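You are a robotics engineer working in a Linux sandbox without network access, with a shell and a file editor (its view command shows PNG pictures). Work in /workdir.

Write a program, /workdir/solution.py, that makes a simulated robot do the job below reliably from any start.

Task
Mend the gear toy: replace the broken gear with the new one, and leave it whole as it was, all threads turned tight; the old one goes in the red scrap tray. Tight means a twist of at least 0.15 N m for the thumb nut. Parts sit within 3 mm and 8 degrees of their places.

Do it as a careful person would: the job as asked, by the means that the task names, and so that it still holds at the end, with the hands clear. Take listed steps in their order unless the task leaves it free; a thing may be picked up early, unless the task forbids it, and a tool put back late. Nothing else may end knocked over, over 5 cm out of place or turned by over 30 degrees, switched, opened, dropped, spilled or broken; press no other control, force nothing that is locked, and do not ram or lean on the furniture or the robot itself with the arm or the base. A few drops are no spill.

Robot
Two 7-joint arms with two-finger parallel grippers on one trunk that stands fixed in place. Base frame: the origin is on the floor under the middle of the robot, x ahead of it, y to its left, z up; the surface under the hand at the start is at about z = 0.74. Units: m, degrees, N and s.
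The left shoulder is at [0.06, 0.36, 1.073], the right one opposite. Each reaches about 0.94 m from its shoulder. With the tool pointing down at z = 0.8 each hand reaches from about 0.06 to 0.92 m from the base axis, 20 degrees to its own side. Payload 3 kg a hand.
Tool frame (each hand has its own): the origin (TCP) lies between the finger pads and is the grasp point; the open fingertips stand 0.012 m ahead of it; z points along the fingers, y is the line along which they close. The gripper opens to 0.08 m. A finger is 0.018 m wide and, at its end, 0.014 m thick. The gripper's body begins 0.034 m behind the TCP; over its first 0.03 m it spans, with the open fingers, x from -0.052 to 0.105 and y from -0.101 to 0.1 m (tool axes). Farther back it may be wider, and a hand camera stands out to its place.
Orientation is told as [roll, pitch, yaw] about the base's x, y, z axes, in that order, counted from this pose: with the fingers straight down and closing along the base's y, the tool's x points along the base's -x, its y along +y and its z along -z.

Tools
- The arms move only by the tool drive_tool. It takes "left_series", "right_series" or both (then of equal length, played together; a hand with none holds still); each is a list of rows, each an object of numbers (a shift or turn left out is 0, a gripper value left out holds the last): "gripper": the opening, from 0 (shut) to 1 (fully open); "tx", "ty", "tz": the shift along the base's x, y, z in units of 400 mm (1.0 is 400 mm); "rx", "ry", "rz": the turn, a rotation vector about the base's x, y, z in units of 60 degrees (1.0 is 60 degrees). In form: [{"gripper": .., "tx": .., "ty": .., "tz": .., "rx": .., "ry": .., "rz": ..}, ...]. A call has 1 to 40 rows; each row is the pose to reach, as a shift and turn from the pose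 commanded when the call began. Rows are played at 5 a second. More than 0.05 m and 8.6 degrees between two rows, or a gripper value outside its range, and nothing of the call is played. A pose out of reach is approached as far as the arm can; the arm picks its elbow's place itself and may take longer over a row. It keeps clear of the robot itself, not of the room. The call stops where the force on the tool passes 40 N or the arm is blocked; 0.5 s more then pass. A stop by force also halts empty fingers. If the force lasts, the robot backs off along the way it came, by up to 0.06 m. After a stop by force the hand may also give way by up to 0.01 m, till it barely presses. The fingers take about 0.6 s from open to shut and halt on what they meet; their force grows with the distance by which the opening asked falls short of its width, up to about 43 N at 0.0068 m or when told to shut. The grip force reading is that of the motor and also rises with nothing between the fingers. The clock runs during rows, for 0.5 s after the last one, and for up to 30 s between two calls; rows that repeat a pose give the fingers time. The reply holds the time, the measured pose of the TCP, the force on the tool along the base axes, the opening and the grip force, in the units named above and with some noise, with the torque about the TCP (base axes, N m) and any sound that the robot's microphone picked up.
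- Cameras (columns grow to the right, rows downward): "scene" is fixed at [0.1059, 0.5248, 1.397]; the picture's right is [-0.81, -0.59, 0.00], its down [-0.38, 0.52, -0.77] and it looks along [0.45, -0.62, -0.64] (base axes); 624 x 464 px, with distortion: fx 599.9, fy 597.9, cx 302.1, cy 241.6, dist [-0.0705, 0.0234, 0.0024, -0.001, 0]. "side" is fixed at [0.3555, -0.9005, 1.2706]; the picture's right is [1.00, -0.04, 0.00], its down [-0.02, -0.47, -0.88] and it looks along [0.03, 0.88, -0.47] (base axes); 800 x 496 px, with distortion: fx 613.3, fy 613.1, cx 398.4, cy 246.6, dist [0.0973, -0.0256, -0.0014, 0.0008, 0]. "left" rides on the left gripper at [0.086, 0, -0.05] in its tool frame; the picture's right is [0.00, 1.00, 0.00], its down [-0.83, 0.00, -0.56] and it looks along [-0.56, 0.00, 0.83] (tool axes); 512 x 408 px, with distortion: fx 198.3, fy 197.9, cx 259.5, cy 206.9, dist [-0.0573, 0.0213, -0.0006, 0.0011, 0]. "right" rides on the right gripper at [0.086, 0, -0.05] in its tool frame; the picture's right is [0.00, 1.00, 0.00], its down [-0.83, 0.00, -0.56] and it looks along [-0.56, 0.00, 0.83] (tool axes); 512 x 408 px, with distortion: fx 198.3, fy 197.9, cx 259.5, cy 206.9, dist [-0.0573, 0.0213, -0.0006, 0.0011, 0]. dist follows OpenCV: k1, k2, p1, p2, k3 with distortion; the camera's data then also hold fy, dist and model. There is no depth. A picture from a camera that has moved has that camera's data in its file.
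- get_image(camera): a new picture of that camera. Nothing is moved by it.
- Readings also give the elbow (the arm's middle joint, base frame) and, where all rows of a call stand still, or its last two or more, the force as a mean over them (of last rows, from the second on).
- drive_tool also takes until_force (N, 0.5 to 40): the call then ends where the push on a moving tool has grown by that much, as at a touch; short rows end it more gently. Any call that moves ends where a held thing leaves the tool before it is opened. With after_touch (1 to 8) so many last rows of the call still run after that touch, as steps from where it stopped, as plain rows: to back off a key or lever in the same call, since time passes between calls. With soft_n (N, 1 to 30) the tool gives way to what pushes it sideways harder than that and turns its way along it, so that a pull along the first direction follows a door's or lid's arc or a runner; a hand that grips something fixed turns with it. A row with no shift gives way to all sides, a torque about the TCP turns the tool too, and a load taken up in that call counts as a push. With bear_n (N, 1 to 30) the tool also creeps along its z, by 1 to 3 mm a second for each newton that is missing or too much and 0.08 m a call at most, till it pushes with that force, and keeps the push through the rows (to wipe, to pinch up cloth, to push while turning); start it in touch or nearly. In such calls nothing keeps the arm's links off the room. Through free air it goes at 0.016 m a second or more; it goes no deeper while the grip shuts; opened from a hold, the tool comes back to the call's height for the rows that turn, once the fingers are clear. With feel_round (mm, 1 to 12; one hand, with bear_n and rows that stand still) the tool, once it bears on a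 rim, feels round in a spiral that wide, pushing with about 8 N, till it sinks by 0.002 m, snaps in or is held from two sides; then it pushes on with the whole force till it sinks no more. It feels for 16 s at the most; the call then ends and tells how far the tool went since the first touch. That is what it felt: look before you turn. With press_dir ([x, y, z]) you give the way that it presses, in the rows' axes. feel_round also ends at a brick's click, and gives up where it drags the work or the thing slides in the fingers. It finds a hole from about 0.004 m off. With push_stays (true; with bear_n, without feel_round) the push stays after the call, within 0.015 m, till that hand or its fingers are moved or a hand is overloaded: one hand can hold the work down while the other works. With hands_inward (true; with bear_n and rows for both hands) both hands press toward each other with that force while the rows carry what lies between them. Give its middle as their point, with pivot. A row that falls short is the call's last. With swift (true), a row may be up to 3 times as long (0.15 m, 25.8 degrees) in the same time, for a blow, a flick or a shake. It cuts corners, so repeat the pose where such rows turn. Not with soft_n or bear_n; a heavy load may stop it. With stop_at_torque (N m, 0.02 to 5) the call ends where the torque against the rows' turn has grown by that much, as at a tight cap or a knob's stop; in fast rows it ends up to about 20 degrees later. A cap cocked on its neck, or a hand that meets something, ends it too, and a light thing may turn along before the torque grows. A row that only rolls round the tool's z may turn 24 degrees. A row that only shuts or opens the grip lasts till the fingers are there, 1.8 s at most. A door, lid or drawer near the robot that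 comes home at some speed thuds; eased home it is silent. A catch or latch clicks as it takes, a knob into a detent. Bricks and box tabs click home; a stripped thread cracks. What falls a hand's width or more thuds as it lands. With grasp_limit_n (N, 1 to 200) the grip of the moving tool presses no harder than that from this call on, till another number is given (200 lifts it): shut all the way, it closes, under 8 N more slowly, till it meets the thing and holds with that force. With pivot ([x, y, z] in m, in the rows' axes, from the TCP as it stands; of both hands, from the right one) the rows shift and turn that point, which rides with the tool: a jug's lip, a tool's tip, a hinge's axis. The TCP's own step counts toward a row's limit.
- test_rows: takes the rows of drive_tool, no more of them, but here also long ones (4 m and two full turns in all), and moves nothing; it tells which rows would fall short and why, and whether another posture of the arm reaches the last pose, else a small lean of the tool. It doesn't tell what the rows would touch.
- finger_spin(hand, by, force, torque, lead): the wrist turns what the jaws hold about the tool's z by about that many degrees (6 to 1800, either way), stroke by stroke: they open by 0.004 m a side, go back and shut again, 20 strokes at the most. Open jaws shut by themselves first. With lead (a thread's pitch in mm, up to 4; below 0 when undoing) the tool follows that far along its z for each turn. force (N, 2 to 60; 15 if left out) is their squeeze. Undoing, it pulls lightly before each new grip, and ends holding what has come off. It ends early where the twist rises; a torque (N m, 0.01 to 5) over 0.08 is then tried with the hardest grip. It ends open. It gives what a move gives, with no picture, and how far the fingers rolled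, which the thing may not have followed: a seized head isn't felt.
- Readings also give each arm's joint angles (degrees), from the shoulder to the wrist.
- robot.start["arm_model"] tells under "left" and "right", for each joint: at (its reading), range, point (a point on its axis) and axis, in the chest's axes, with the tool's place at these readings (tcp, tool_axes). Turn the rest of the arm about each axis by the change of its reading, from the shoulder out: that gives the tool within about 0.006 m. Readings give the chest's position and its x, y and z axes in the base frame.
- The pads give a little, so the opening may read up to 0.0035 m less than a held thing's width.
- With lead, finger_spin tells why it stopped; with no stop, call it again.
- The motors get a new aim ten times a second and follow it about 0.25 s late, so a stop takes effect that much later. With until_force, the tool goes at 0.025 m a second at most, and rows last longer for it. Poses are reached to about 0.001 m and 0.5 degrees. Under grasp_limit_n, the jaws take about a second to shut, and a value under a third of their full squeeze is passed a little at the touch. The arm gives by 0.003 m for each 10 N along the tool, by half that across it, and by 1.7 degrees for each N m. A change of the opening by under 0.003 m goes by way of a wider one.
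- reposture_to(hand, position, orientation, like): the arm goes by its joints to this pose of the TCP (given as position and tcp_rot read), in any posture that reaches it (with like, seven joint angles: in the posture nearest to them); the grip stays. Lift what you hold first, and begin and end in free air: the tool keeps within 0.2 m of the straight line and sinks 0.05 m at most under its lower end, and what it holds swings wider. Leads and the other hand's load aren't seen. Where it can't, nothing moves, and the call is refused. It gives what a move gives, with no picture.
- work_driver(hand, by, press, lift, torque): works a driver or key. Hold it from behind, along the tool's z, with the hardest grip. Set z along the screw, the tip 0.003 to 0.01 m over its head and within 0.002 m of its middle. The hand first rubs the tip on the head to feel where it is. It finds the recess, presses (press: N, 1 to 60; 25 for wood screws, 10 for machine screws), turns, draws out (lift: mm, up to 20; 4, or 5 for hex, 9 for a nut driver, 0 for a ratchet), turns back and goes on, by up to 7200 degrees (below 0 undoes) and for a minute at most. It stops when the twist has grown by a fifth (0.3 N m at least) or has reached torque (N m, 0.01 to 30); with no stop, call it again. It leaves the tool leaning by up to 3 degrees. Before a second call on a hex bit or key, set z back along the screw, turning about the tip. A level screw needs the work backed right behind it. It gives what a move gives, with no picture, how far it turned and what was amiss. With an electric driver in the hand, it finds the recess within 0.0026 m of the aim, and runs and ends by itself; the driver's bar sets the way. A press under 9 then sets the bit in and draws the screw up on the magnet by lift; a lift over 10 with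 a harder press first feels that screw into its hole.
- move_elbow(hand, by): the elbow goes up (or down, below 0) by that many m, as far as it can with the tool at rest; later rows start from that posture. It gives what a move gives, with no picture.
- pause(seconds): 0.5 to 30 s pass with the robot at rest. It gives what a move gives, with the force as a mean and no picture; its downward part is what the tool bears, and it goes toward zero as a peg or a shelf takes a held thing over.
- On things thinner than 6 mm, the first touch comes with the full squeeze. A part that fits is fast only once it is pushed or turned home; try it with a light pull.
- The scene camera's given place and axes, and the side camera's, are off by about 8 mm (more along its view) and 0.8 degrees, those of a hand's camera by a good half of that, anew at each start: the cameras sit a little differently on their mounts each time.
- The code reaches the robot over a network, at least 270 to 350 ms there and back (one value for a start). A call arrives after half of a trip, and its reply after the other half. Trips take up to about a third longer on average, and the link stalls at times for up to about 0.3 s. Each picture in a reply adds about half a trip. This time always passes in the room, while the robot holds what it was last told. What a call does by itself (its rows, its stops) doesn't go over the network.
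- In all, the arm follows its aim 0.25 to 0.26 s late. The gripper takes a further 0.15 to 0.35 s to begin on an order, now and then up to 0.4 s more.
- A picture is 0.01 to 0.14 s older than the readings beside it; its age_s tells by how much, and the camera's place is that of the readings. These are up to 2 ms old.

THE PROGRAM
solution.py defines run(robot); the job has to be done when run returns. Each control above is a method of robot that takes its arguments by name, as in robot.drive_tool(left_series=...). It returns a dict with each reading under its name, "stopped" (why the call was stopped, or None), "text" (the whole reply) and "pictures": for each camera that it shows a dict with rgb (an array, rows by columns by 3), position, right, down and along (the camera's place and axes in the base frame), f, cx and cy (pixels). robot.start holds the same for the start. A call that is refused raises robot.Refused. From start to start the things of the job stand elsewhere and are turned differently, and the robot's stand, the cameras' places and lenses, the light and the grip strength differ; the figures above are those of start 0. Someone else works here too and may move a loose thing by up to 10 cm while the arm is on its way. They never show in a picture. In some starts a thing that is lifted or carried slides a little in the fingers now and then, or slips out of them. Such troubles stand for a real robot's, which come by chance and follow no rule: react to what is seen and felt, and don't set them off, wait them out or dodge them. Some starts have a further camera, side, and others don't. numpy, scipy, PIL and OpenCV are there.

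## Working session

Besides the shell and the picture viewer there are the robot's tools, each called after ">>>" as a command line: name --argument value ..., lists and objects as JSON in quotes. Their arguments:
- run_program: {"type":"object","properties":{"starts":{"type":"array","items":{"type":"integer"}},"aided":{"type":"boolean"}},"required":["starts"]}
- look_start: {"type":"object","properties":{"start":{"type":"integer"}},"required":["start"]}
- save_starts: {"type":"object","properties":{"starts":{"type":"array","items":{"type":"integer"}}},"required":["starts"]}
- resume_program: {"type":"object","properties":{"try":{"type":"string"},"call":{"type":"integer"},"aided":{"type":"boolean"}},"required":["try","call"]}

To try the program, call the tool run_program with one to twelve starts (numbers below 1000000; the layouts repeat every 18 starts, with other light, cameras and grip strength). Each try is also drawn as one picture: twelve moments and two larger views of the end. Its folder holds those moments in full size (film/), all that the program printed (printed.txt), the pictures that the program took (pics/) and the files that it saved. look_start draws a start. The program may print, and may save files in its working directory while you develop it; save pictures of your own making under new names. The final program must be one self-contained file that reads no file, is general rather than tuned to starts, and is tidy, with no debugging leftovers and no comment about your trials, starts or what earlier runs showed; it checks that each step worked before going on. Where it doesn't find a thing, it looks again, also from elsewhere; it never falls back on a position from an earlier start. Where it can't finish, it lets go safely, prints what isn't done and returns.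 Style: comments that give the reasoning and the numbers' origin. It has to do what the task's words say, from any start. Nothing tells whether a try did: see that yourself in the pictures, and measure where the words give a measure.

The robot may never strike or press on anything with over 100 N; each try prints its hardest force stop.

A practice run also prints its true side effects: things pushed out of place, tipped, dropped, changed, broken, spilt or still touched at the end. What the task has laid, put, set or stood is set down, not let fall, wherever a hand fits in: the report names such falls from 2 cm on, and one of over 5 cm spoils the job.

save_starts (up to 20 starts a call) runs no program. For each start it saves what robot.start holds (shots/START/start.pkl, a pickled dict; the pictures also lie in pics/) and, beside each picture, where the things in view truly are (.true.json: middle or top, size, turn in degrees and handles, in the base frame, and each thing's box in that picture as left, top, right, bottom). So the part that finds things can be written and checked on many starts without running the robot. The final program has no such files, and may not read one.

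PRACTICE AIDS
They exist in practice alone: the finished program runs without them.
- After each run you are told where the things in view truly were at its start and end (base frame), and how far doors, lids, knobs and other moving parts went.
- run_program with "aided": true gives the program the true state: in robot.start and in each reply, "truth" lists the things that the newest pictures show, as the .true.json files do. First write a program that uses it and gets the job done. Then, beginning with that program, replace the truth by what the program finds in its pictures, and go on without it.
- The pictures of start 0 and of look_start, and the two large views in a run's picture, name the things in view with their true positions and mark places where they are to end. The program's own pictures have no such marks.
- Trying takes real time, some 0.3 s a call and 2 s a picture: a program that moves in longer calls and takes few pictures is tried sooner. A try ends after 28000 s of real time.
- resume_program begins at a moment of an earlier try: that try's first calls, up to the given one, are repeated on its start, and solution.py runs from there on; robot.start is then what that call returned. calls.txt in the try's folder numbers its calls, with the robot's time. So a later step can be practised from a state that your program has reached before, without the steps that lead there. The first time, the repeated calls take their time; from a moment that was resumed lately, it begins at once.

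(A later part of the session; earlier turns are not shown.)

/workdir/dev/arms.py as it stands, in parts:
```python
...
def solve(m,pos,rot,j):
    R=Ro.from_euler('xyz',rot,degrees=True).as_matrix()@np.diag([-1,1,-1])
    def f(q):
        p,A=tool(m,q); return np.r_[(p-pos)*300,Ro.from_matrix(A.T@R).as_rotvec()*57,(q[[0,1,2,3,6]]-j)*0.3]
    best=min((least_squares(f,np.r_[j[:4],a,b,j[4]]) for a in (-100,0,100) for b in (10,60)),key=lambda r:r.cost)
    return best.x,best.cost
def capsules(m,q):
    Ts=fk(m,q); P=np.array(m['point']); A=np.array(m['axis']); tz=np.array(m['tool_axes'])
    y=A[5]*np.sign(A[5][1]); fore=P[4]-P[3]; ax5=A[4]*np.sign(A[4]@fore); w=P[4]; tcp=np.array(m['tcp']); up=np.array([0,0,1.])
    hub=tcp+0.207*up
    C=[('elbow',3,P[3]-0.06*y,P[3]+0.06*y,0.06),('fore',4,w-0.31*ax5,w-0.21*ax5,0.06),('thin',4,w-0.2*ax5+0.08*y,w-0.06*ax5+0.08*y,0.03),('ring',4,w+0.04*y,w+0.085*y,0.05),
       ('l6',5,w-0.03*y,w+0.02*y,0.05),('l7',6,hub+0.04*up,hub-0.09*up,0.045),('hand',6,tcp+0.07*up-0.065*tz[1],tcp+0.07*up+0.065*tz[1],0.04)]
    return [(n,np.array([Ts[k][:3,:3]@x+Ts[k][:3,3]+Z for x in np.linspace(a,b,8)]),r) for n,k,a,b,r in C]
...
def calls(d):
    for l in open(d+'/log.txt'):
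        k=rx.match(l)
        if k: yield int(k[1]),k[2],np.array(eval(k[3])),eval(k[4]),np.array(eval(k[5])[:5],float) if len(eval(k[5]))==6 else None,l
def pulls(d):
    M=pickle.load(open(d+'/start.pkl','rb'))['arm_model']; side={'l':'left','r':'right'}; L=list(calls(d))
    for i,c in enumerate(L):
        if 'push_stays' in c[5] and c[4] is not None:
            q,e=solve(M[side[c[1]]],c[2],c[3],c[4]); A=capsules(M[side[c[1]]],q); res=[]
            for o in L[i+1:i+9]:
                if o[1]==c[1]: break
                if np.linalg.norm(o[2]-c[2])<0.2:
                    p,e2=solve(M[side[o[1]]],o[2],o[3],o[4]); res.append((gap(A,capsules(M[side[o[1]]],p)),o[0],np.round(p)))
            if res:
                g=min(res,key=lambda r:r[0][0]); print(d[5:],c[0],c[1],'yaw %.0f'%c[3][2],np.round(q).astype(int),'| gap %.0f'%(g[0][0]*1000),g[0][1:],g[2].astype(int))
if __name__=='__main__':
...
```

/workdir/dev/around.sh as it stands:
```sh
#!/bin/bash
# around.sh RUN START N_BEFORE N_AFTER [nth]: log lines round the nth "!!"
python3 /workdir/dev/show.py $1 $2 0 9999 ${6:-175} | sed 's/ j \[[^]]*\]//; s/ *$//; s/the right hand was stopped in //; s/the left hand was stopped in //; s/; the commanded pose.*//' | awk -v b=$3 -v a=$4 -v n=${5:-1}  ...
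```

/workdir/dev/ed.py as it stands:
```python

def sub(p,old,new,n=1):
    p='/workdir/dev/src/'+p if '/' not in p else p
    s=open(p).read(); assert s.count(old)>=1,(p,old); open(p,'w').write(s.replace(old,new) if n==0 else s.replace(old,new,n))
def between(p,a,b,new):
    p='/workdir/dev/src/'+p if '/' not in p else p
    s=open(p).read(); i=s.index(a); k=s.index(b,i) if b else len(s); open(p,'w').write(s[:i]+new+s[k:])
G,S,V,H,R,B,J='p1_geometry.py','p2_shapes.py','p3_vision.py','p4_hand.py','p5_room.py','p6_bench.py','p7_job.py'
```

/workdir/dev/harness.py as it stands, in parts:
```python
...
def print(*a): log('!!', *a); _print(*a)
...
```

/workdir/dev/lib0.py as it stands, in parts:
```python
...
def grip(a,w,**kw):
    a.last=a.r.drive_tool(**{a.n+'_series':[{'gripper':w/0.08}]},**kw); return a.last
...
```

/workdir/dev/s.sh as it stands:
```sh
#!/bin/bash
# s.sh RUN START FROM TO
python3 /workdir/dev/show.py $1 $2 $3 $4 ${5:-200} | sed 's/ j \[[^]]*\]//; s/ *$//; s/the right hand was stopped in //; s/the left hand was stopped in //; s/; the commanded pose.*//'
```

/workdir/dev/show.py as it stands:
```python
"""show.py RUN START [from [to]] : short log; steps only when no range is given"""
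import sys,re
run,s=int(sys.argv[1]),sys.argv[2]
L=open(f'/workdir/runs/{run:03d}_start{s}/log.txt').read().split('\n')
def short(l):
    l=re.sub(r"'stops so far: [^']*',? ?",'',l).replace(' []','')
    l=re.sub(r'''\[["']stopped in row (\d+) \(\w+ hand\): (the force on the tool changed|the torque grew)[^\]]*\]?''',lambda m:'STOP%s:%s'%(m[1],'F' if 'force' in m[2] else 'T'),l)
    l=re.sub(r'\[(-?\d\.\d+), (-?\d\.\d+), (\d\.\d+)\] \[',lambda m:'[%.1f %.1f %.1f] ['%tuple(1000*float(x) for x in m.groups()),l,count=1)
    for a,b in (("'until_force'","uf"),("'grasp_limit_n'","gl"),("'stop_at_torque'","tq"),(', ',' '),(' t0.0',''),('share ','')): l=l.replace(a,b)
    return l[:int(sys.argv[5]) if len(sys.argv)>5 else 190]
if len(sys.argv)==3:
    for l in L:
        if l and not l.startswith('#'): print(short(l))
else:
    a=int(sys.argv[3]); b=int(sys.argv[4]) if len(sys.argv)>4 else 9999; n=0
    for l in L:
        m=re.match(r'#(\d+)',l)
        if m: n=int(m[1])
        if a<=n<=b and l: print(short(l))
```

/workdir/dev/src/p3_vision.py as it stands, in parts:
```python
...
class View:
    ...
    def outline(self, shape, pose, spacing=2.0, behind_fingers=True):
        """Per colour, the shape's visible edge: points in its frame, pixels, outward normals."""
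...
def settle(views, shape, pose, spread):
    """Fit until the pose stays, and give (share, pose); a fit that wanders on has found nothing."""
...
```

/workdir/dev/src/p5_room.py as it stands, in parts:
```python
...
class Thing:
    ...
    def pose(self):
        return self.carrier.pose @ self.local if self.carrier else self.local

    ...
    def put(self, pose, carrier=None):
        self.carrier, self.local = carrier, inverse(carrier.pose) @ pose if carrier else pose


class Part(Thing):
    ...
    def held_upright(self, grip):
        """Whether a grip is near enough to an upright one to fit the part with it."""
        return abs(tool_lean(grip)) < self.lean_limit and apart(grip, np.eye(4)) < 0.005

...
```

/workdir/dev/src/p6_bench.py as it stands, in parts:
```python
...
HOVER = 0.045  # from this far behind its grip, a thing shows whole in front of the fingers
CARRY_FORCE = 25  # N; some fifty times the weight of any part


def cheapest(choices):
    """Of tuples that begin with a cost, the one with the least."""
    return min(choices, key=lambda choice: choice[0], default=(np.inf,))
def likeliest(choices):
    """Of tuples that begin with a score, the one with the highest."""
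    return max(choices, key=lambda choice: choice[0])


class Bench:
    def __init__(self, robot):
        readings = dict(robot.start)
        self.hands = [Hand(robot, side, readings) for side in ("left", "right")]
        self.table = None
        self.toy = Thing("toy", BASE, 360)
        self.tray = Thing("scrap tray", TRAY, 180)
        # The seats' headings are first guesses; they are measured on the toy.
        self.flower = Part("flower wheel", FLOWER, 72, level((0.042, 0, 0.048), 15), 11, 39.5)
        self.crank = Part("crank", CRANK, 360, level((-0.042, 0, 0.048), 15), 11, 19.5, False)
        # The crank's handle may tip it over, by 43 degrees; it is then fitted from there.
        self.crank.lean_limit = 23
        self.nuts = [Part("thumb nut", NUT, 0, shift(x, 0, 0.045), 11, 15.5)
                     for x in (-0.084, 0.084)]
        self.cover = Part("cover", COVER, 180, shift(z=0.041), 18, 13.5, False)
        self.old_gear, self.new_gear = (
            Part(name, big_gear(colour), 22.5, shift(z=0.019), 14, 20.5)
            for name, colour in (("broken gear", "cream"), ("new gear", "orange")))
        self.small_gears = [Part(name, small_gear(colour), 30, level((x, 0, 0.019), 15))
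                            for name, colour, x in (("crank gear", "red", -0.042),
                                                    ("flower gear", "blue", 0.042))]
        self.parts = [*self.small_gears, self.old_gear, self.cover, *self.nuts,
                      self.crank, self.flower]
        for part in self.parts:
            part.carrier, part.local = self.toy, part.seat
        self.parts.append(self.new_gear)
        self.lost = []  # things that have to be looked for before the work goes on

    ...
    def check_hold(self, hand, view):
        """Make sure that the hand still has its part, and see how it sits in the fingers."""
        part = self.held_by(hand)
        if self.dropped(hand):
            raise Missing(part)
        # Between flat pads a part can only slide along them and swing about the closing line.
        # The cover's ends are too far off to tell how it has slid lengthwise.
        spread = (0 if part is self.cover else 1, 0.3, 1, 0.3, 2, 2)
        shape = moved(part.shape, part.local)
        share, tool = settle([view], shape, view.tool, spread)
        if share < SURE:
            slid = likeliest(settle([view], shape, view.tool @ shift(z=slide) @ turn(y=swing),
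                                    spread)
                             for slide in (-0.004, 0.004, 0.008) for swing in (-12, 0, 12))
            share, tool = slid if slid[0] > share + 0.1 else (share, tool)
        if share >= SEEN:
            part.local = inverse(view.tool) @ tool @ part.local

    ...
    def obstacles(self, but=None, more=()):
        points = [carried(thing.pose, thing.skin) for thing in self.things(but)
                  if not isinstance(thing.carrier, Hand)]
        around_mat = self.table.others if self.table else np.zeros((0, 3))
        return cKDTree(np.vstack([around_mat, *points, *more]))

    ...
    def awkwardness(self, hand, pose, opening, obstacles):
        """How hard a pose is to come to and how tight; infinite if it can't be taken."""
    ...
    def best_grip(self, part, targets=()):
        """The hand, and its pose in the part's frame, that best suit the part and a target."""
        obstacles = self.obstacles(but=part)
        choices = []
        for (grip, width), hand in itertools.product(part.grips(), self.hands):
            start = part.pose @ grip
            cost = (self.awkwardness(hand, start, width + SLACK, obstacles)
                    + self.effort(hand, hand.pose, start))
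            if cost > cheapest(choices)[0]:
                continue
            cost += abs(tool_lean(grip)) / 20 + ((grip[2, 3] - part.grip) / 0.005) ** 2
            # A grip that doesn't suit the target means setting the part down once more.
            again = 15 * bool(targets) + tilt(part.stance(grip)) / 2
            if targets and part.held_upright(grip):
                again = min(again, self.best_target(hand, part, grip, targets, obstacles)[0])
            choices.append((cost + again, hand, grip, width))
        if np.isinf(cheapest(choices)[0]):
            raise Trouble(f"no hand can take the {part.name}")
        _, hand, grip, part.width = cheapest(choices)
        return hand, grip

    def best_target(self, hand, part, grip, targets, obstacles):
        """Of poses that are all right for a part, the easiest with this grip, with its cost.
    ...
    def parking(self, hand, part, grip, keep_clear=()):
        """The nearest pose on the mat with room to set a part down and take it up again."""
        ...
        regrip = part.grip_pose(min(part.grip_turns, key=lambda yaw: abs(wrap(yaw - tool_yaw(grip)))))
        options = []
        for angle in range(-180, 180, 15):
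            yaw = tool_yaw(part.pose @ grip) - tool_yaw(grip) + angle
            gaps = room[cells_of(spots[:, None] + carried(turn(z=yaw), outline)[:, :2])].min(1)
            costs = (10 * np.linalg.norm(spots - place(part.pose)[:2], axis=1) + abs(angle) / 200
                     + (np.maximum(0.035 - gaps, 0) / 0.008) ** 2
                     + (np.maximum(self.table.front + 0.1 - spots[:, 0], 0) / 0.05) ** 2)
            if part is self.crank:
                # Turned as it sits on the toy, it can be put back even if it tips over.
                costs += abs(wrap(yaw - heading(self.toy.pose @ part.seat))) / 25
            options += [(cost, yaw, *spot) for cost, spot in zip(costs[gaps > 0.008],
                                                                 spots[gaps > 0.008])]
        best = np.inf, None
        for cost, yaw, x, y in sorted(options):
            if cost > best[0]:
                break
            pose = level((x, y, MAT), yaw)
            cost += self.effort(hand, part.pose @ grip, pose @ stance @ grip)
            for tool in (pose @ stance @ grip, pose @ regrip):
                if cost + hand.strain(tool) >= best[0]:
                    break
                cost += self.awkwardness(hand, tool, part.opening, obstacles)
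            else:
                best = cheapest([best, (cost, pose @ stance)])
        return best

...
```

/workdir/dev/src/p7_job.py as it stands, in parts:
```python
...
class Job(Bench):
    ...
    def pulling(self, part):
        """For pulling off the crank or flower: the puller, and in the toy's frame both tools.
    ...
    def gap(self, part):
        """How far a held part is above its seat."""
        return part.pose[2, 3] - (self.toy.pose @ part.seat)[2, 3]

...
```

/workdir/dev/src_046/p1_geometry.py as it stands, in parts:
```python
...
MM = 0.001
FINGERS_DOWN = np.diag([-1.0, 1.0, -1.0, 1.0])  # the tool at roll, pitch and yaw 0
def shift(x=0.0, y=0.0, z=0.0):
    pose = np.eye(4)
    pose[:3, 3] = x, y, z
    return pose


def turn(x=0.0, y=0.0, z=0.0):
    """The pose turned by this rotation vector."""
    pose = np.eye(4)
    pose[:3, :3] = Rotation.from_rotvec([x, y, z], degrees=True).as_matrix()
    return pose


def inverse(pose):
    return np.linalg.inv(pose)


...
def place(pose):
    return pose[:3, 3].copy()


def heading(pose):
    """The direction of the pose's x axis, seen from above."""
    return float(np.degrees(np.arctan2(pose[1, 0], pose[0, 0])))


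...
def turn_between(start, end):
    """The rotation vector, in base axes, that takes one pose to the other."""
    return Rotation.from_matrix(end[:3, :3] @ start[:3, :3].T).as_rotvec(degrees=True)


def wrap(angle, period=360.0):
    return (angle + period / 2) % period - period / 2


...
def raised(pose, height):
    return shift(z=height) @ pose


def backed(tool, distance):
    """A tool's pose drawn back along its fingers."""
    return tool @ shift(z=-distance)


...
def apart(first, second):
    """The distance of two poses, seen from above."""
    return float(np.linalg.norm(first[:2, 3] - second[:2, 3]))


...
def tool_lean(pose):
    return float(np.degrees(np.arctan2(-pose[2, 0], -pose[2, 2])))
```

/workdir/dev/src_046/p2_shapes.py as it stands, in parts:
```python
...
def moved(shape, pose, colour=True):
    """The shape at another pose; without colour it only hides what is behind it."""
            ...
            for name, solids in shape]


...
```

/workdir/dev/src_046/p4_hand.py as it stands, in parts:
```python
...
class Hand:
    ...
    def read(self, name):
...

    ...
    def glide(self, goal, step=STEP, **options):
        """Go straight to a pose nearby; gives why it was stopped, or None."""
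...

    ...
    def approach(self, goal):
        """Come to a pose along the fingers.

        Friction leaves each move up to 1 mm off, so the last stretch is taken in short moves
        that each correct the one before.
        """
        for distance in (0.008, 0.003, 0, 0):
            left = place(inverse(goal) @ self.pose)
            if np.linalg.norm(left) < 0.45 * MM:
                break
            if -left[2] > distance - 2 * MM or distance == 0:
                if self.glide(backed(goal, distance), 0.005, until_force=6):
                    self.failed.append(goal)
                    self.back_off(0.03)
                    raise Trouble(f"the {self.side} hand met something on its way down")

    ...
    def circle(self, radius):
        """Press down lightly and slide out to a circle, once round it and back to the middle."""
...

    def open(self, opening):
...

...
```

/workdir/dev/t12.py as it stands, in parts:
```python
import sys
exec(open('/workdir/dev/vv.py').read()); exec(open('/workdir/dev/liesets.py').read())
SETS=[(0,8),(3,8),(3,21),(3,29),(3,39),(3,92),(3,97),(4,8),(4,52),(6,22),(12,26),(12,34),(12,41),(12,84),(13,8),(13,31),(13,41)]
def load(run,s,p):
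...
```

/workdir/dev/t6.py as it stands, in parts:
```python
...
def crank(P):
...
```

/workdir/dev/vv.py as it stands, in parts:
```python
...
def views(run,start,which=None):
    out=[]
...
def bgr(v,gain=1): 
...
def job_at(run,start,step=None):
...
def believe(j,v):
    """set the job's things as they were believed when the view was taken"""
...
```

```bash
cd /workdir; cat > /tmp/e.py <<'E'
exec(open('/workdir/dev/ed.py').read())
sub(B,"((grip[2, 3] - part.grip) / 0.005) ** 2","((grip[2, 3] - part.grip) / 0.004) ** 2")
sub(B,"""            if part is self.crank:
                # Turned as it sits on the toy, it can be put back even if it tips over.
""","""            if part is self.crank:
                # Turned as it sits on the toy, it can be put back with the grip that took it off.
""")
sub(B,"""            for tool in (pose @ stance @ grip, pose @ regrip):
""","""            if part is self.crank:
                cost += min(self.awkwardness(either, pose @ TIPPED_GRIP, part.opening, obstacles)
                            for either in self.hands)
            for tool in (pose @ stance @ grip, pose @ regrip):
""")
sub(B,"CARRY_FORCE = 25  # N; some fifty times the weight of any part\n","""CARRY_FORCE = 25  # N; some fifty times the weight of any part
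# The crank's handle may tip it over, by 43 degrees. It can be fitted from there by fingers that
# lean 18 degrees less; this is their pose in the frame of the standing crank.
TIPPED_GRIP = shift(0.016, 0, 0.025) @ turn(y=43 - 18) @ FINGERS_DOWN
""")
sub(B,"""        # The crank's handle may tip it over, by 43 degrees; it is then fitted from there.
        self.crank.lean_limit = 23
""","""        self.crank.lean_limit = 18 + 5
""")
E
python3 /tmp/e.py; cat > /tmp/a.py <<'E'
exec(open('/workdir/dev/vv.py').read())
from multiprocessing import Pool
def one(a):
    run,s=a; j=job_at(run,s,2); c=j.crank; toy=j.toy.pose
    hand,g,_=j.pulling(c); g=inverse(c.seat)@g
    c.put(raised(shift(*toy[:3,0]*-0.03)@c.pose,0.035)); t=time.time(); cost,p=j.parking(hand,c,g); t=time.time()-t
    c.put(raised(p,0.0067)@turn(y=42.5)); T=[toy@c.seat]
    h,g=j.best_grip(c,T); k=j.best_target(h,c,g,T,j.obstacles(but=c))[0]
    return s%18,hand.side[0],'cost %.1f'%cost,place(p)[:2].round(2),'dist %.2f'%apart(p,toy),'yaw %.0f'%wrap(heading(p)-heading(T[0])),'%.1fs'%t,'| %s%+.0f/%.0f/%.0f%s'%(h.side[0],tool_lean(g),g[2,3]*1000,k+j.awkwardness(h,c.pose@g,c.opening,j.obstacles(but=c)),'' if c.held_upright(g) else '!')
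A=[(46,s) for s in (108,109,112,114,118,119,120,122,123,124,125)]+[(45,s) for s in (39,43,44,49)]+[(44,38),(44,41),(42,45)]
A=[a for a in A if os.path.exists('/workdir/runs/%03d_start%d/state02.pkl'%a)]
with Pool(2) as p:
    for r in p.map(one,A): print(*r)
E
python3 /tmp/a.py
```

```text
0 l cost 4.8 [0.36 0.2 ] dist 0.27 yaw -15 9.0s | l+4/26/6
1 l cost 3.1 [0.54 0.09] dist 0.22 yaw 15 2.5s | l+18/26/6
4 l cost 4.9 [0.35 0.12] dist 0.21 yaw -15 8.6s | l+18/26/6
6 l cost 2.9 [0.46 0.29] dist 0.30 yaw 0 3.6s | l+11/26/6
10 l cost 3.7 [0.38 0.1 ] dist 0.17 yaw -15 6.3s | l+11/26/7
11 l cost 2.6 [ 0.33 -0.05] dist 0.21 yaw 0 1.6s | l+18/26/8
12 l cost 3.9 [0.48 0.29] dist 0.37 yaw 0 4.4s | l+4/26/6
14 l cost 2.4 [0.35 0.02] dist 0.21 yaw -15 2.0s | l+18/26/6
15 l cost 4.0 [0.33 0.11] dist 0.21 yaw 0 6.2s | l+19/26/6
16 l cost 3.6 [ 0.34 -0.08] dist 0.17 yaw 0 3.8s | r-17/26/7
17 l cost 1.8 [0.46 0.07] dist 0.19 yaw -0 1.2s | l+4/26/5
3 l cost 2.9 [0.38 0.02] dist 0.21 yaw 0 1.7s | l+18/26/6
7 l cost 5.3 [0.33 0.12] dist 0.21 yaw -15 15.9s | l+18/26/6
8 l cost 3.3 [0.59 0.17] dist 0.29 yaw 0 2.2s | l+18/26/6
13 l cost 3.9 [0.45 0.2 ] dist 0.41 yaw 0 4.8s | l+11/26/6
2 l cost 2.2 [0.35 0.06] dist 0.22 yaw -0 1.3s | l+12/26/5
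5 l cost 2.2 [0.54 0.17] dist 0.24 yaw 0 1.2s | l+4/24/7
9 l cost 2.6 [ 0.43 -0.03] dist 0.21 yaw -15 1.6s | l+18/26/6
```

```bash
cd /workdir; grep -n '^!!\|^==' runs/046_start118/log.txt | cut -c1-90 | grep -B1 '!!'; dev/around.sh 46 118 7 3 1 175| sed 's/ Tz [-0-9.]*//'; echo; dev/around.sh 46 118 16 22 2 175 | sed 's/ Tz [-0-9.]*//'; python3 dev/arms.py runs/046_start* | cut -c1-150
```

```text
287:== 8 put the cover back call 242 real 1058 cpu 52
296:!! Trying again: the right hand met something on its way down.
--
440:== 11 push the crank home call 376 real 1523 cpu 58
469:!! Trying again: the crank isn't fast.
--
518:== 13 look the toy over call 439 real 1668 cpu 62
524:!! DONE 971.9 real 1674 cpu 62 mem 246
#243 558s r x14 [439.8 -400.5 807.3] [0.1 0.1 -6.3] w 0.0692 F [0.0 0.8 0.1]
#244 pic34 right
   measure cover True 0.83 (438.5 -401.0 749.0 y173.4) change (-0.1 0.3 0.0 y0.1) TRUE [0.439 -0.401] y173.0 t0 z[0.749 0.76]
#245 561s r x9 [437.1 -400.9 770.7] [0.2 0.1 -6.8] w 0.0692 F [-0.7 -0.4 0.4] {uf: 6}
#246 562s r x3 [439.1 -400.9 766.0] [-0.3 -0.2 -6.7] w 0.0692 F [0.4 0.2 0.5] {uf: 6}
#247 564s r x2 [438.7 -401.1 761.3] [0.1 0.1 -6.2] w 0.0692 F [-1.1 -0.4 0.6] {uf: 6} STOP2:F
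#248 565s r x3 [438.4 -401.1 791.8] [0.1 0.1 -6.2] w 0.0692 F [0.2 0.1 0.0]
!! Trying again: the right hand met something on its way down.
#249 567s r x6 [438.1 -401.0 878.0] [0.2 0.0 -6.2] w 0.0692 F [0.1 0.1 -0.7]
   grip cover right lean part -0 world -0 h 8 w 53 resid 0 awk 0.0
#250 569s r x7 [438.5 -401.2 878.4] [0.2 0.0 128.9] w 0.0692 F [-0.5 -1.0 0.2]

#387 873s r x6 [467.2 -470.4 931.0] [0.2 -0.1 -18.7] w 0.0333 F [0.6 0.0 1.4]
#388 877s l x15 [463.0 -40.5 851.1] [0.1 -0.1 -125.9] w 0.0213 F [-0.6 0.5 -0.2]
#389 pic43 left
   hold crank 0.55 in tool [-1.1  0.1 17.2] was [-0.2  0.  18.8] turned [-0.  -9.6 -0. ] (462.5 -41.5 834.0 y-126.0 t9.6) TRUE [0.456 -0.05] y-125.0 t0 z[0.832 0.877]
   measure toy True 0.77 (428.1 -65.7 749.0 y-141.8) change (0.4 0.2 0.0 y0.2) TRUE [0.428 -0.065] y-142.0 t0 z[0.749 0.805]
#390 879s l x2 [462.9 -40.4 851.2] [0.1 -0.1 -125.9] w 0.0212 F [-0.02 -0.09 -0.33] {gl: 200}
#391 881s l x3 [460.0 -41.1 845.7] [-0.1 9.4 -126.3] w 0.0212 F [0.2 -0.1 0.1]
#392 882s l x3 [459.3 -42.1 836.9] [-0.1 9.4 -125.8] w 0.0212 F [-0.6 -0.1 -0.6] {uf: 6}
#393 883s l x2 [459.1 -40.5 831.5] [-0.1 9.3 -125.8] w 0.0212 F [-0.6 0.8 0.5] {uf: 6}
#394 884s l x2 [459.5 -41.3 829.4] [0.2 9.8 -125.7] w 0.0212 F [-0.8 -0.1 -0.8] {uf: 6}
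#395 886s l x2 [460.5 -41.6 829.3] [-0.6 9.6 -126.3] w 0.0212 F [-0.7 0.8 0.2] {uf: 6}
#396 888s l x9 [460.6 -41.7 816.3] [-0.5 9.5 -126.4] w 0.0212 F [-1.5 0.1 0.9] {uf: 4} STOP9:F
#397 890s l x14 [460.3 -42.3 816.4] [-0.6 9.5 -126.4] w 0.0212 F [-1.1 0.0 2.4] {uf: 18} STOP6:F
#398 892s l x7 [460.3 -41.5 821.6] [-0.5 9.6 -126.4] w 0.0212 F [-0.5 1.0 -1.2] {uf: 2}
#399 895s l x14 [460.7 -42.4 816.3] [-0.4 9.3 -126.3] w 0.0212 F [-0.3 1.2 2.7] {uf: 25} STOP9:F
#400 897s l x7 [460.7 -42.3 820.4] [-0.4 9.3 -126.3] w 0.0212 F [0.4 0.5 0.2] {uf: 2}
!! Trying again: the crank isn't fast.
#401 899s l x1 [460.7 -42.2 820.4] [-0.7 9.5 -126.3] w 0.0292 F [-0.07 0.14 -0.07]
#402 900s l x4 [461.7 -41.3 878.0] [-0.7 9.4 -126.3] w 0.0292 F [0.2 -0.1 -0.7]
   grip crank right lean part -0 world -0 h 14 w 21 resid 0 awk 12.2
#403 905s l x17 [476.3 397.0 929.9] [0.0 0.0 -76.4] w 0.0292 F [0.3 -0.3 -0.3]
#404 909s r x19 [461.1 -37.3 861.6] [0.2 -0.1 53.9] w 0.0373 F [0.2 -0.5 -0.2]
#405 pic44 right
   measure toy True 0.46 0.06 0.45 0.08 (429.0 -65.0 749.0 y-141.5) change (-1.2 0.0 0.0 y0.3) TRUE [0.428 -0.066] y-142.0 t0 z[0.749 0.805]
#406 914s r x9 [461.9 -41.9 825.3] [-0.2 0.1 54.4] w 0.0373 F [0.1 0.5 -0.6] {uf: 6}
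#407 915s r x3 [461.1 -38.7 819.0] [-0.2 0.1 54.4] w 0.0373 F [0.5 0.0 -0.8] {uf: 6}
#408 916s r x2 [462.3 -38.9 816.1] [0.2 -0.1 53.9] w 0.0373 F [0.2 0.4 0.4] {uf: 6}
#409 918s r x2 [461.4 -39.0 816.2] [0.2 -0.1 54.4] w 0.0373 F [0.5 0.3 -0.7] {uf: 6}
#410 919s r x2 [461.5 -38.9 816.3] [0.2 -0.1 54.4] w 0.0212 F [0.02 -0.11 -0.13] {gl: 200}
#411 921s r x14 [461.4 -38.9 814.9] [0.2 -0.1 54.4] w 0.0212 F [-0.8 -0.5 1.2] {uf: 18} ['heard: snap' "stopped in row 6 (right hand): the fo
#412 922s r x7 [461.3 -38.9 815.2] [0.2 -0.1 54.4] w 0.0212 F [0.2 0.2 -0.7] {uf: 2} STOP3:F
#413 924s r x7 [461.5 -38.8 815.0] [0.2 -0.1 54.4] w 0.0212 F [-0.3 -1.5 0.7] {uf: 8} STOP3:F
#414 925s r x1 [462.2 -38.5 815.0] [0.2 -0.1 54.4] w 0.0374 F [-0.13 -0.29 0.09]
#415 927s r x4 [462.0 -38.3 860.1] [0.2 -0.1 54.4] w 0.0374 F [1.0 -0.1 0.0]
#416 pic45 right
   measure toy True 0.67 (428.7 -65.2 749.0 y-141.6) change (0.4 -0.0 0.0 y-0.1) TRUE [0.428 -0.065] y-142.0 t0 z[0.749 0.805]
== 12 push the flower wheel home call 416 real 1621 cpu 60
   grip flower wheel right lean part -0 world -0 h 34 w 21 resid 0 awk 0.0
#417 931s r x11 [562.5 -249.4 834.0] [-0.2 0.3 37.2] w 0.0374 F [-1.6 -0.2 -0.1]
046_start108 35 l yaw -102 [  38   24    0  123   46   53 -105] | gap 66 ('l6', 'ring') [ -2  10  49 157  66  -1 -87]
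046_start108 62 r yaw 66 [  15   15   25  146  133   10 -159] | gap 48 ('l6', 'l6') [ 28  21  21 137  47  14 -98]
046_start109 38 l yaw -112 [ 20  59  19  66  16  76 -92] | gap 81 ('hand', 'l7') [-10  22  30 139   7   8 -48]
046_start109 65 r yaw 57 [-29  37  45 142   3 -11 -56] | gap 77 ('l7', 'hand') [ 26  41  13  95  13  40 -83]
046_start112 37 l yaw -53 [ 25  20  18 134  84  22 -97] | gap 34 ('l6', 'ring') [  -1   18   30  139   21   25 -105]
046_start112 64 r yaw 115 [ -15   28   41  136   33   27 -123] | gap 52 ('ring', 'l7') [ 30  16  12 142 -12   4   4]
046_start114 37 l yaw -73 [  43   12   -4  144   74   38 -106] | gap 35 ('l6', 'ring') [  44   11    3  148   54   16 -100]
046_start114 64 r yaw 95 [  45   16   -2  144   93   25 -140] | gap 48 ('ring', 'l6') [ 38  16  16 148  71   1 -87]
046_start115 70 l yaw -63 [  72   18  -25  137   90   37 -101] | gap 38 ('l6', 'ring') [ -24    3   58  153   37   25 -105]
046_start115 97 r yaw 106 [   5   16   26  147   68   26 -141] | gap 48 ('ring', 'l7') [ 61  13  -6 145  32   4 -34]
046_start118 38 l yaw -130 [  33   36    5  101   25   71 -113] | gap 77 ('hand', 'l7') [ 36  11  -9 154 -61  -5  52]
046_start118 66 r yaw 38 [  5  27  41 159  35 -32 -34] | gap 74 ('l7', 'hand') [  38   22    3  122   37   40 -116]
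046_start119 36 l yaw -71 [ 41  35  21 113  59  20 -75] | gap 78 ('hand', 'l7') [-101   32   85  167  -44   23  -69]
046_start119 63 r yaw 97 [-95  46  67 164 -45  22 -80] | gap 77 ('l7', 'hand') [ 52  31  10 117 -11  15   2]
046_start120 37 l yaw -91 [ 28  33   6 110  45  52 -96] | gap 55 ('l6', 'ring') [ 28  14   3 143  51  16 -95]
046_start120 64 r yaw 78 [  26   20    3  138   90   22 -135] | gap 45 ('ring', 'l7') [ 40  24   2 123  32  23 -74]
046_start122 35 l yaw -70 [ 29  29  27 124  63  20 -83] | gap 43 ('l6', 'ring') [ 105  -10  -87  163   28   16 -108]
046_start122 61 r yaw 99 [ 114  -31 -110  162   15   10 -112] | gap 58 ('ring', 'l7') [ 41  23  15 130 -12  10  -1]
046_start123 36 l yaw -78 [ 38  19   8 134  69  35 -99] | gap 35 ('l6', 'ring') [ -11    5   49  158   53   13 -104]
046_start123 63 r yaw 90 [  -7   14   40  152   92   18 -149] | gap 56 ('ring', 'l7') [ 42  14  12 143  28   7 -48]
046_start124 37 l yaw -66 [  24   18    5  135   67   37 -102] | gap 52 ('l6', 'ring') [ 24  21  14 131  31  23 -94]
046_start124 63 r yaw 103 [  -7   34   42  132   35   16 -108] | gap 58 ('ring', 'l6') [ 24  21  17 142  43   2 -66]
046_start125 37 l yaw -35 [  31   25   24  125 -241    6 -109] | gap 21 ('l6', 'ring') [ -32   23   54  142   -4   31 -109]
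046_start125 64 r yaw 133 [ -34   34   51  136    3   37 -120] | gap 51 ('ring', 'l7') [ 22  21  26 132 -52  17  62]
```

```bash
cd /workdir; cat dev/arms.py; python3 dev/arms.py runs/045_start* runs/044_start3[89] runs/044_start4* | grep " l yaw" | cut -c1-130; dev/s.sh 46 125 24 40 190 | sed 's/ Tz [-0-9.]*//' | grep -v "uf: 6"
```

```text
import pickle,re,glob,sys,numpy as np
from scipy.spatial.transform import Rotation as Ro
from scipy.optimize import least_squares
def fk(m,q):
    """transforms (4x4) of each link relative to the model's stated posture"""
    T=np.eye(4); out=[]
    for a,p,ax,v in zip(m['at'],m['point'],m['axis'],q):
        R=Ro.from_rotvec(np.radians(v-a)*np.array(ax)/np.linalg.norm(ax)).as_matrix(); M=np.eye(4); M[:3,:3]=R; M[:3,3]=np.array(p)-R@np.array(p); T=T@M; out.append(T)
    return out
Z=np.array([0,0,1.073])
def tool(m,q):
    T=fk(m,q)[-1]; return T[:3,:3]@np.array(m['tcp'])+T[:3,3]+Z, T[:3,:3]@np.array(m['tool_axes']).T
def solve(m,pos,rot,j):
    R=Ro.from_euler('xyz',rot,degrees=True).as_matrix()@np.diag([-1,1,-1])
    def f(q):
        p,A=tool(m,q); return np.r_[(p-pos)*300,Ro.from_matrix(A.T@R).as_rotvec()*57,(q[[0,1,2,3,6]]-j)*0.3]
    best=min((least_squares(f,np.r_[j[:4],a,b,j[4]]) for a in (-100,0,100) for b in (10,60)),key=lambda r:r.cost)
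    return best.x,best.cost
def capsules(m,q):
    Ts=fk(m,q); P=np.array(m['point']); A=np.array(m['axis']); tz=np.array(m['tool_axes'])
    y=A[5]*np.sign(A[5][1]); fore=P[4]-P[3]; ax5=A[4]*np.sign(A[4]@fore); w=P[4]; tcp=np.array(m['tcp']); up=np.array([0,0,1.])
    hub=tcp+0.207*up
    C=[('elbow',3,P[3]-0.06*y,P[3]+0.06*y,0.06),('fore',4,w-0.31*ax5,w-0.21*ax5,0.06),('thin',4,w-0.2*ax5+0.08*y,w-0.06*ax5+0.08*y,0.03),('ring',4,w+0.04*y,w+0.085*y,0.05),
       ('l6',5,w-0.03*y,w+0.02*y,0.05),('l7',6,hub+0.04*up,hub-0.09*up,0.045),('hand',6,tcp+0.07*up-0.065*tz[1],tcp+0.07*up+0.065*tz[1],0.04)]
    return [(n,np.array([Ts[k][:3,:3]@x+Ts[k][:3,3]+Z for x in np.linspace(a,b,8)]),r) for n,k,a,b,r in C]
def gap(A,B):
    return min((np.linalg.norm(a[:,None]-b,axis=2).min()-r-s,n,k) for n,a,r in A for k,b,s in B if not (n=='hand' and k=='hand'))
rx=re.compile(r'#(\d+) \d+s ([lr]) x\d+ \[([^\]]*)\] \[([^\]]*)\].* j \[([^\]]*)\]')
def calls(d):
    for l in open(d+'/log.txt'):
        k=rx.match(l)
        if k: yield int(k[1]),k[2],np.array(eval(k[3])),eval(k[4]),np.array(eval(k[5])[:5],float) if len(eval(k[5]))==6 else None,l
def pulls(d):
    M=pickle.load(open(d+'/start.pkl','rb'))['arm_model']; side={'l':'left','r':'right'}; L=list(calls(d))
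    for i,c in enumerate(L):
        if 'push_stays' in c[5] and c[4] is not None:
            q,e=solve(M[side[c[1]]],c[2],c[3],c[4]); A=capsules(M[side[c[1]]],q); res=[]
            for o in L[i+1:i+9]:
                if o[1]==c[1]: break
                if np.linalg.norm(o[2]-c[2])<0.2:
                    p,e2=solve(M[side[o[1]]],o[2],o[3],o[4]); res.append((gap(A,capsules(M[side[o[1]]],p)),o[0],np.round(p)))
            if res:
                g=min(res,key=lambda r:r[0][0]); print(d[5:],c[0],c[1],'yaw %.0f'%c[3][2],np.round(q).astype(int),'| gap %.0f'%(g[0][0]*1000),g[0][1:],g[2].astype(int))
if __name__=='__main__':
    for d in sys.argv[1:]: pulls(d)
045_start36 35 l yaw -106 [  16   24   25  128   39   40 -104] | gap 56 ('l6', 'ring') [  0   9  47 157  65  -1 -85]
045_start39 37 l yaw -91 [ 33  33  15 114  48  35 -90] | gap 54 ('l6', 'ring') [  19   -5    2  159   45   22 -100]
045_start40 37 l yaw -56 [  32   20   14  133   91   17 -103] | gap 36 ('l6', 'ring') [-17  22  44 140   7  24 -96]
045_start42 37 l yaw -76 [  41   11    0  146   80   31 -113] | gap 24 ('l6', 'ring') [  41   11    6  148   55   15 -101]
045_start43 37 l yaw -66 [  38   17   12  138   90   20 -106] | gap 47 ('l6', 'ring') [127 -11 -96 154  19  21 -93]
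045_start44 38 l yaw -85 [  34   23    8  128   61   34 -102] | gap 50 ('l6', 'ring') [-14  13  46 152  34  11 -90]
045_start47 36 l yaw -75 [ 27  39  37 118  33   7 -59] | gap 78 ('hand', 'l7') [-101   26   89  169  -29   19  -80]
045_start48 37 l yaw -94 [ 22  31  14 115  43  42 -98] | gap 43 ('l6', 'ring') [ 29  14   2 143  51  17 -95]
045_start49 37 l yaw -72 [ 23  36  32 118  45  13 -72] | gap 58 ('l6', 'ring') [ -55   12   66  156   22   19 -109]
045_start50 36 l yaw -73 [ 32  28  27 125  68  14 -89] | gap 44 ('l6', 'ring') [ 107  -14  -92  164   16   14 -100]
045_start51 37 l yaw -81 [  40   18    8  135   74   29 -105] | gap 39 ('l6', 'ring') [   3   -6   34  159   52   23 -101]
045_start53 37 l yaw -39 [  3  39  55 137  46 -23 -50] | gap 64 ('l7', 'ring') [  14   14   11  140   25   35 -129]
044_start38 37 l yaw -88 [  21   29   37  129   66    2 -103] | gap 44 ('l6', 'ring') [ 119  -16 -100  162   12   10  -86]
044_start39 37 l yaw -100 [  29   32   23  119   51   17 -100] | gap 46 ('l6', 'ring') [ 125  -14 -108  161   22    7  -86]
044_start40 37 l yaw -65 [  28   23   23  128  117    1 -135] | gap 16 ('l6', 'ring') [-25  15  54 140  11  32 -97]
044_start40 49 l yaw -65 [  35   22   16  128  116    3 -132] | gap 20 ('l6', 'ring') [ -24   11   52  140   17   33 -101]
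044_start40 61 l yaw -65 [-10  42  63 138  62 -24 -95] | gap 49 ('l6', 'ring') [-24  25  50 140  -2  24 -89]
044_start41 37 l yaw -99 [  26   23   14  130   64   25 -119] | gap 38 ('l6', 'ring') [  2  16  32 146  33  10 -82]
#24 66s r x10 [480.5 -270.9 863.4] [-0.1 0.2 56.7] w 0.08 F [0.4 -0.5 -1.9]
#25 pic9 right
#26 69s r x10 [480.0 -272.6 864.1] [-0.2 0.0 171.7] w 0.08 F [0.1 -0.1 0.6]
#27 pic10 right
   lie new gear 0.64 0.63 0.63 0.66 0.63 0.62 0.63 -> 0.74 (479.3 -272.8 749.0 y3.5) near (479.5 -272.7 749.0 y3.5) TRUE [0.479 -0.272] y138.0 t0 z[0.749 0.769]
   recognise new gear True (479.3 -272.8 749.0 y3.5)TRUE [0.479 -0.272] y138.0 t0 z[0.749 0.769]
== 1 pull off the flower wheel call 27 real 120 cpu 20
#28 79s r x11 [453.4 -504.1 930.8] [0.0 -0.4 140.2] w 0.08 F [-0.2 0.8 0.8]
#29 83s l x15 [408.0 -80.5 888.1] [0.1 -0.1 -47.1] w 0.0799 F [-0.2 0.3 -0.3]
#30 pic11 left
   measure toy True 0.65 (434.6 -109.8 749.0 y-47.1) change (0.1 -0.2 0.0 y0.0) TRUE [0.434 -0.109] y-47.0 t0 z[0.749 0.805]
#31 87s l x10 [403.1 -79.3 880.2] [-23.0 -29.8 -35.2] w 0.0 F [-1.7 0.2 0.2]
#36 95s l x7 [407.2 -78.1 841.7] [-23.0 -29.8 -35.2] w 0.0 F [0.4 -0.2 -0.4] {uf: 3} STOP5:F
#37 97s l x5 [407.6 -77.8 841.3] [-23.1 -30.4 -35.2] w 0.0 F [0.66 1.24 17.06] {'bear_n': 20 'push_stays': True}
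#38 104s r x22 [461.8 -140.8 883.8] [0.0 -17.7 132.7] w 0.0365 F [0.0 0.1 -0.5]
#39 pic12 right
   measure toy True 0.85 (434.9 -109.4 749.0 y-47.2) change (-0.1 0.5 0.0 y-0.1) TRUE [0.434 -0.109] y-47.0 t0 z[0.749 0.805]
```

```bash
cd /workdir; cat > /tmp/a.py <<'E'
exec(open('/workdir/dev/vv.py').read())
vs=views(46,118,[42,43]); v=vs[43]; j=believe(job_at(46,118,11),v); c=j.crank
shape=moved(c.shape,c.local); spread=(1,0.3,1,0.3,2,2)
R=[settle([v],shape,v.tool,spread)]+[settle([v],shape,v.tool@shift(z=s)@turn(y=w),spread) for s in (-0.004,0.004,0.008) for w in (-12,0,12)]
for sh,t in R: d=inverse(v.tool)@t; print('%.2f'%sh,(place(d)*1000).round(1),turn_between(np.eye(4),d).round(1))
ims=[]
for t in (v.tool,R[0][1],likeliest(R)[1]):
    im=cv2.resize(bgr(v,1.6),None,fx=5,fy=5,interpolation=cv2.INTER_CUBIC)
    for col,p,px,n in v.outline(shape,t):
        for q in px: cv2.circle(im,tuple(((q+0.5)*5).astype(int)),1,(255,255,0),-1)
    ims.append(im[5*140:5*330,5*200:5*320])
cv2.imwrite('dev/a.png',np.hstack(ims))
E
python3 /tmp/a.py
```

```text
0.46 [-0.2  0.  -0.2] [ 0.  -0.1 -0.1]
0.53 [ 2.5 -0.  -1.1] [ 0.  -9.5 -0. ]
0.42 [ 1.7  0.1 -1.7] [-0.   0.2 -0.1]
0.17 [ 1.5 -0.  -2.1] [-0.  11.7 -0.1]
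0.46 [-1.1  0.   2.6] [  0.  -12.9  -0.2]
0.41 [-2.   0.   1.4] [ 0.  -0.9 -0.4]
0.04 [0.2 0.  4.5] [-0.1 12.3 -0.5]
0.04 [-0.1  0.1  7.9] [  0.  -12.1  -0.3]
0.04 [-0.3  0.   7.2] [ 0.  -0.3 -0.5]
0.00 [-0.   0.   7.9] [-0.  12.  -0.3]
```

View /workdir/dev/a.png

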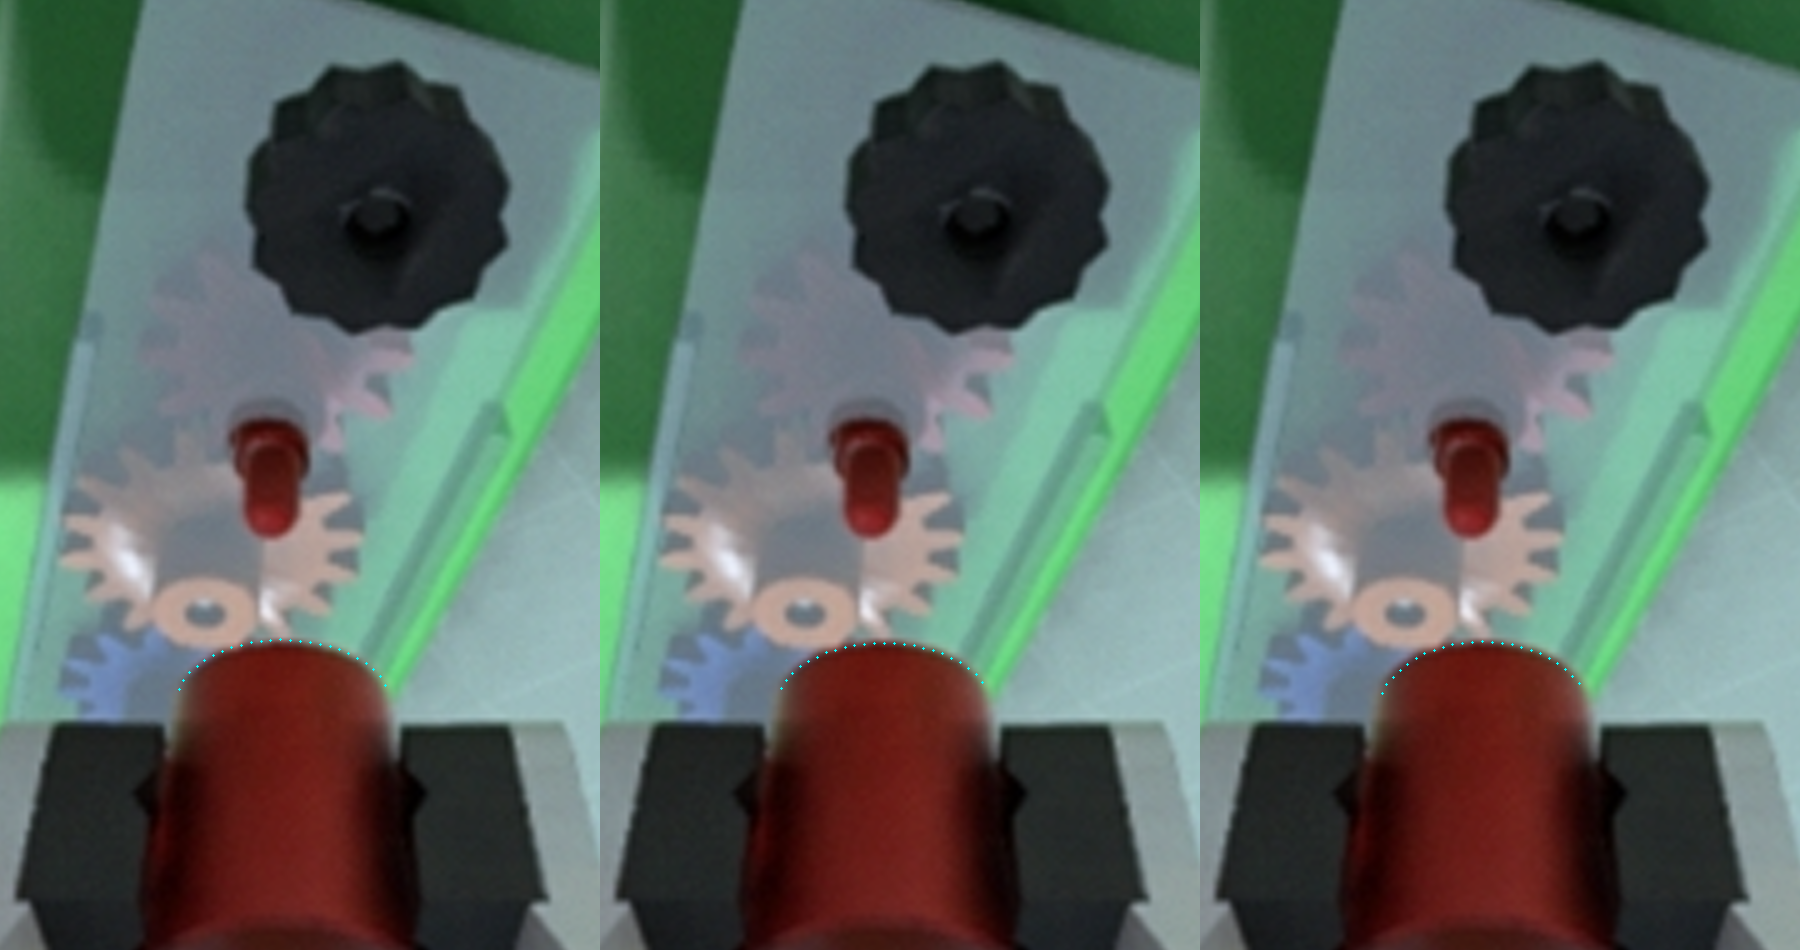

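```bash
cd /workdir; cat > /tmp/e.py <<'E'
exec(open('/workdir/dev/ed.py').read())
sub(B,"slid[0] > share + 0.1 else","slid[0] > share + 0.2 else")
sub(H,"""                if self.glide(backed(goal, distance), 0.005, until_force=6):
""","""                stopped = self.glide(backed(goal, distance), 0.005, until_force=6)
                if stopped and np.linalg.norm(place(self.pose) - place(goal)) < 1.5 * MM:
                    break  # fingertips that reach down to the mat may just touch it
                if stopped:
""")
E
python3 /tmp/e.py; cat > /tmp/a.py <<'E'
exec(open('/workdir/dev/vv.py').read())
import sys; sys.path.insert(0,'/workdir/dev'); import arms as A
from scipy.optimize import least_squares
from multiprocessing import Pool
def ik(m,T,q0,elbow=None):
    def f(q):
        p,R=A.tool(m,q); r=np.r_[(p-place(T))*1000,Rotation.from_matrix(R.T@T[:3,:3]).as_rotvec()*200,(q-q0)*0.02]
        if elbow is not None: r=np.r_[r,(ez(m,q)-elbow)*300]
        return r
    return least_squares(f,q0).x
def ez(m,q): T=A.fk(m,q)[3]; return (T[:3,:3]@np.array(m['point'][3])+T[:3,3])[2]
def pose(c): T=shift(*c[2]); T[:3,:3]=Rotation.from_euler('xyz',c[3],degrees=True).as_matrix(); return T@FINGERS_DOWN
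def one(d):
    M=pickle.load(open(d+'/start.pkl','rb'))['arm_model']; L=list(A.calls(d)); run,s=int(os.path.basename(d)[:3]),int(d.split('start')[1])
    i=next(i for i,c in enumerate(L) if 'push_stays' in c[5]); c=L[i]; o=next(x for x in L[i+1:] if "grasp_limit_n': 200" in x[5])
    toy=job_at(run,s,1).toy.pose; ml,mr=M['left'],M['right']
    q=A.solve(ml,c[2],c[3],c[4])[0]; p=A.solve(mr,o[2],o[3],o[4])[0]; H,P=pose(c),pose(o); sg=np.sign(toy[0,1])
    def about(T,**k): return shift(*place(T))@turn(*(toy[:3,:3]@np.array([k.get('x',0),k.get('y',0),k.get('z',0)])))@shift(*-place(T))@T
    def g(H2=H,P2=P,eh=None,ep=None):
        q2=ik(ml,H2,q,None if eh is None else ez(ml,q)+eh); out=[]
        for up in (0,0.035):
            p2=ik(mr,raised(P2,up),p,None if ep is None else ez(mr,p)+ep); out.append(A.gap(A.capsules(ml,q2),A.capsules(mr,p2))[0])
        return '%3.0f'%(min(out)*1000)+('' if eh is None else '(%.0f)'%q2[5])
    return s%18,g(),'side+8',g(about(H,x=-8*sg)),'lean+5',g(about(H,y=-5)),'pull+5',g(P2=about(P,y=5)),'pyaw',g(P2=about(P,z=15)),g(P2=about(P,z=-15)),'hyaw',g(about(H,z=15)),g(about(H,z=-15)),'elbH',g(eh=-.03),'elbP',g(ep=-.03),g(ep=.02)
D=sorted(glob.glob('/workdir/runs/046_start*'))+['/workdir/runs/045_start42','/workdir/runs/045_start40','/workdir/runs/044_start40']
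with Pool(2) as p:
    for r in p.map(one,D): print(*r)
E
python3 /tmp/a.py
```

```text
0  66 side+8  78 lean+5  81 pull+5  25 pyaw  67  67 hyaw  55  72 elbH  65(72) elbP  62  53
1  81 side+8  80 lean+5  88 pull+5  90 pyaw  72  79 hyaw  74  75 elbH  81(76) elbP  81  82
4  34 side+8  51 lean+5  44 pull+5  44 pyaw  35  30 hyaw  19  44 elbH  49(4) elbP  79  21
6  35 side+8  54 lean+5  49 pull+5  32 pyaw  35  34 hyaw  25  42 elbH  34(59) elbP  11  38
7  37 side+8  54 lean+5  50 pull+5  44 pyaw  40  34 hyaw  28  43 elbH  39(54) elbP  77  20
10  77 side+8  76 lean+5  84 pull+5  86 pyaw  69  75 hyaw  70  72 elbH  77(67) elbP  77  78
11  79 side+8  78 lean+5  86 pull+5  88 pyaw  71  77 hyaw  72  74 elbH  79(10) elbP  79  79
12  55 side+8  73 lean+5  69 pull+5  52 pyaw  55  55 hyaw  44  61 elbH  75(41) elbP  30  59
14  44 side+8  57 lean+5  49 pull+5  60 pyaw  48  38 hyaw  29  52 elbH  78(9) elbP  78  31
15  35 side+8  53 lean+5  47 pull+5  36 pyaw  40  29 hyaw  24  42 elbH  57(18) elbP  28  29
16  52 side+8  71 lean+5  65 pull+5  55 pyaw  51  53 hyaw  40  60 elbH  72(20) elbP  79  45
17  21 side+8  41 lean+5  35 pull+5  33 pyaw  21  18 hyaw  12  39 elbH  15(-5) elbP  51  -3
6  24 side+8  42 lean+5  39 pull+5  23 pyaw  26  22 hyaw  12  33 elbH  24(54) elbP   3  26
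4  37 side+8  55 lean+5  48 pull+5  47 pyaw  39  33 hyaw  20  51 elbH  47(-2) elbP  79  11
4  17 side+8  36 lean+5  38 pull+5  27 pyaw  18  14 hyaw   5  38 elbH  -6(-8) elbP  54 -17
```

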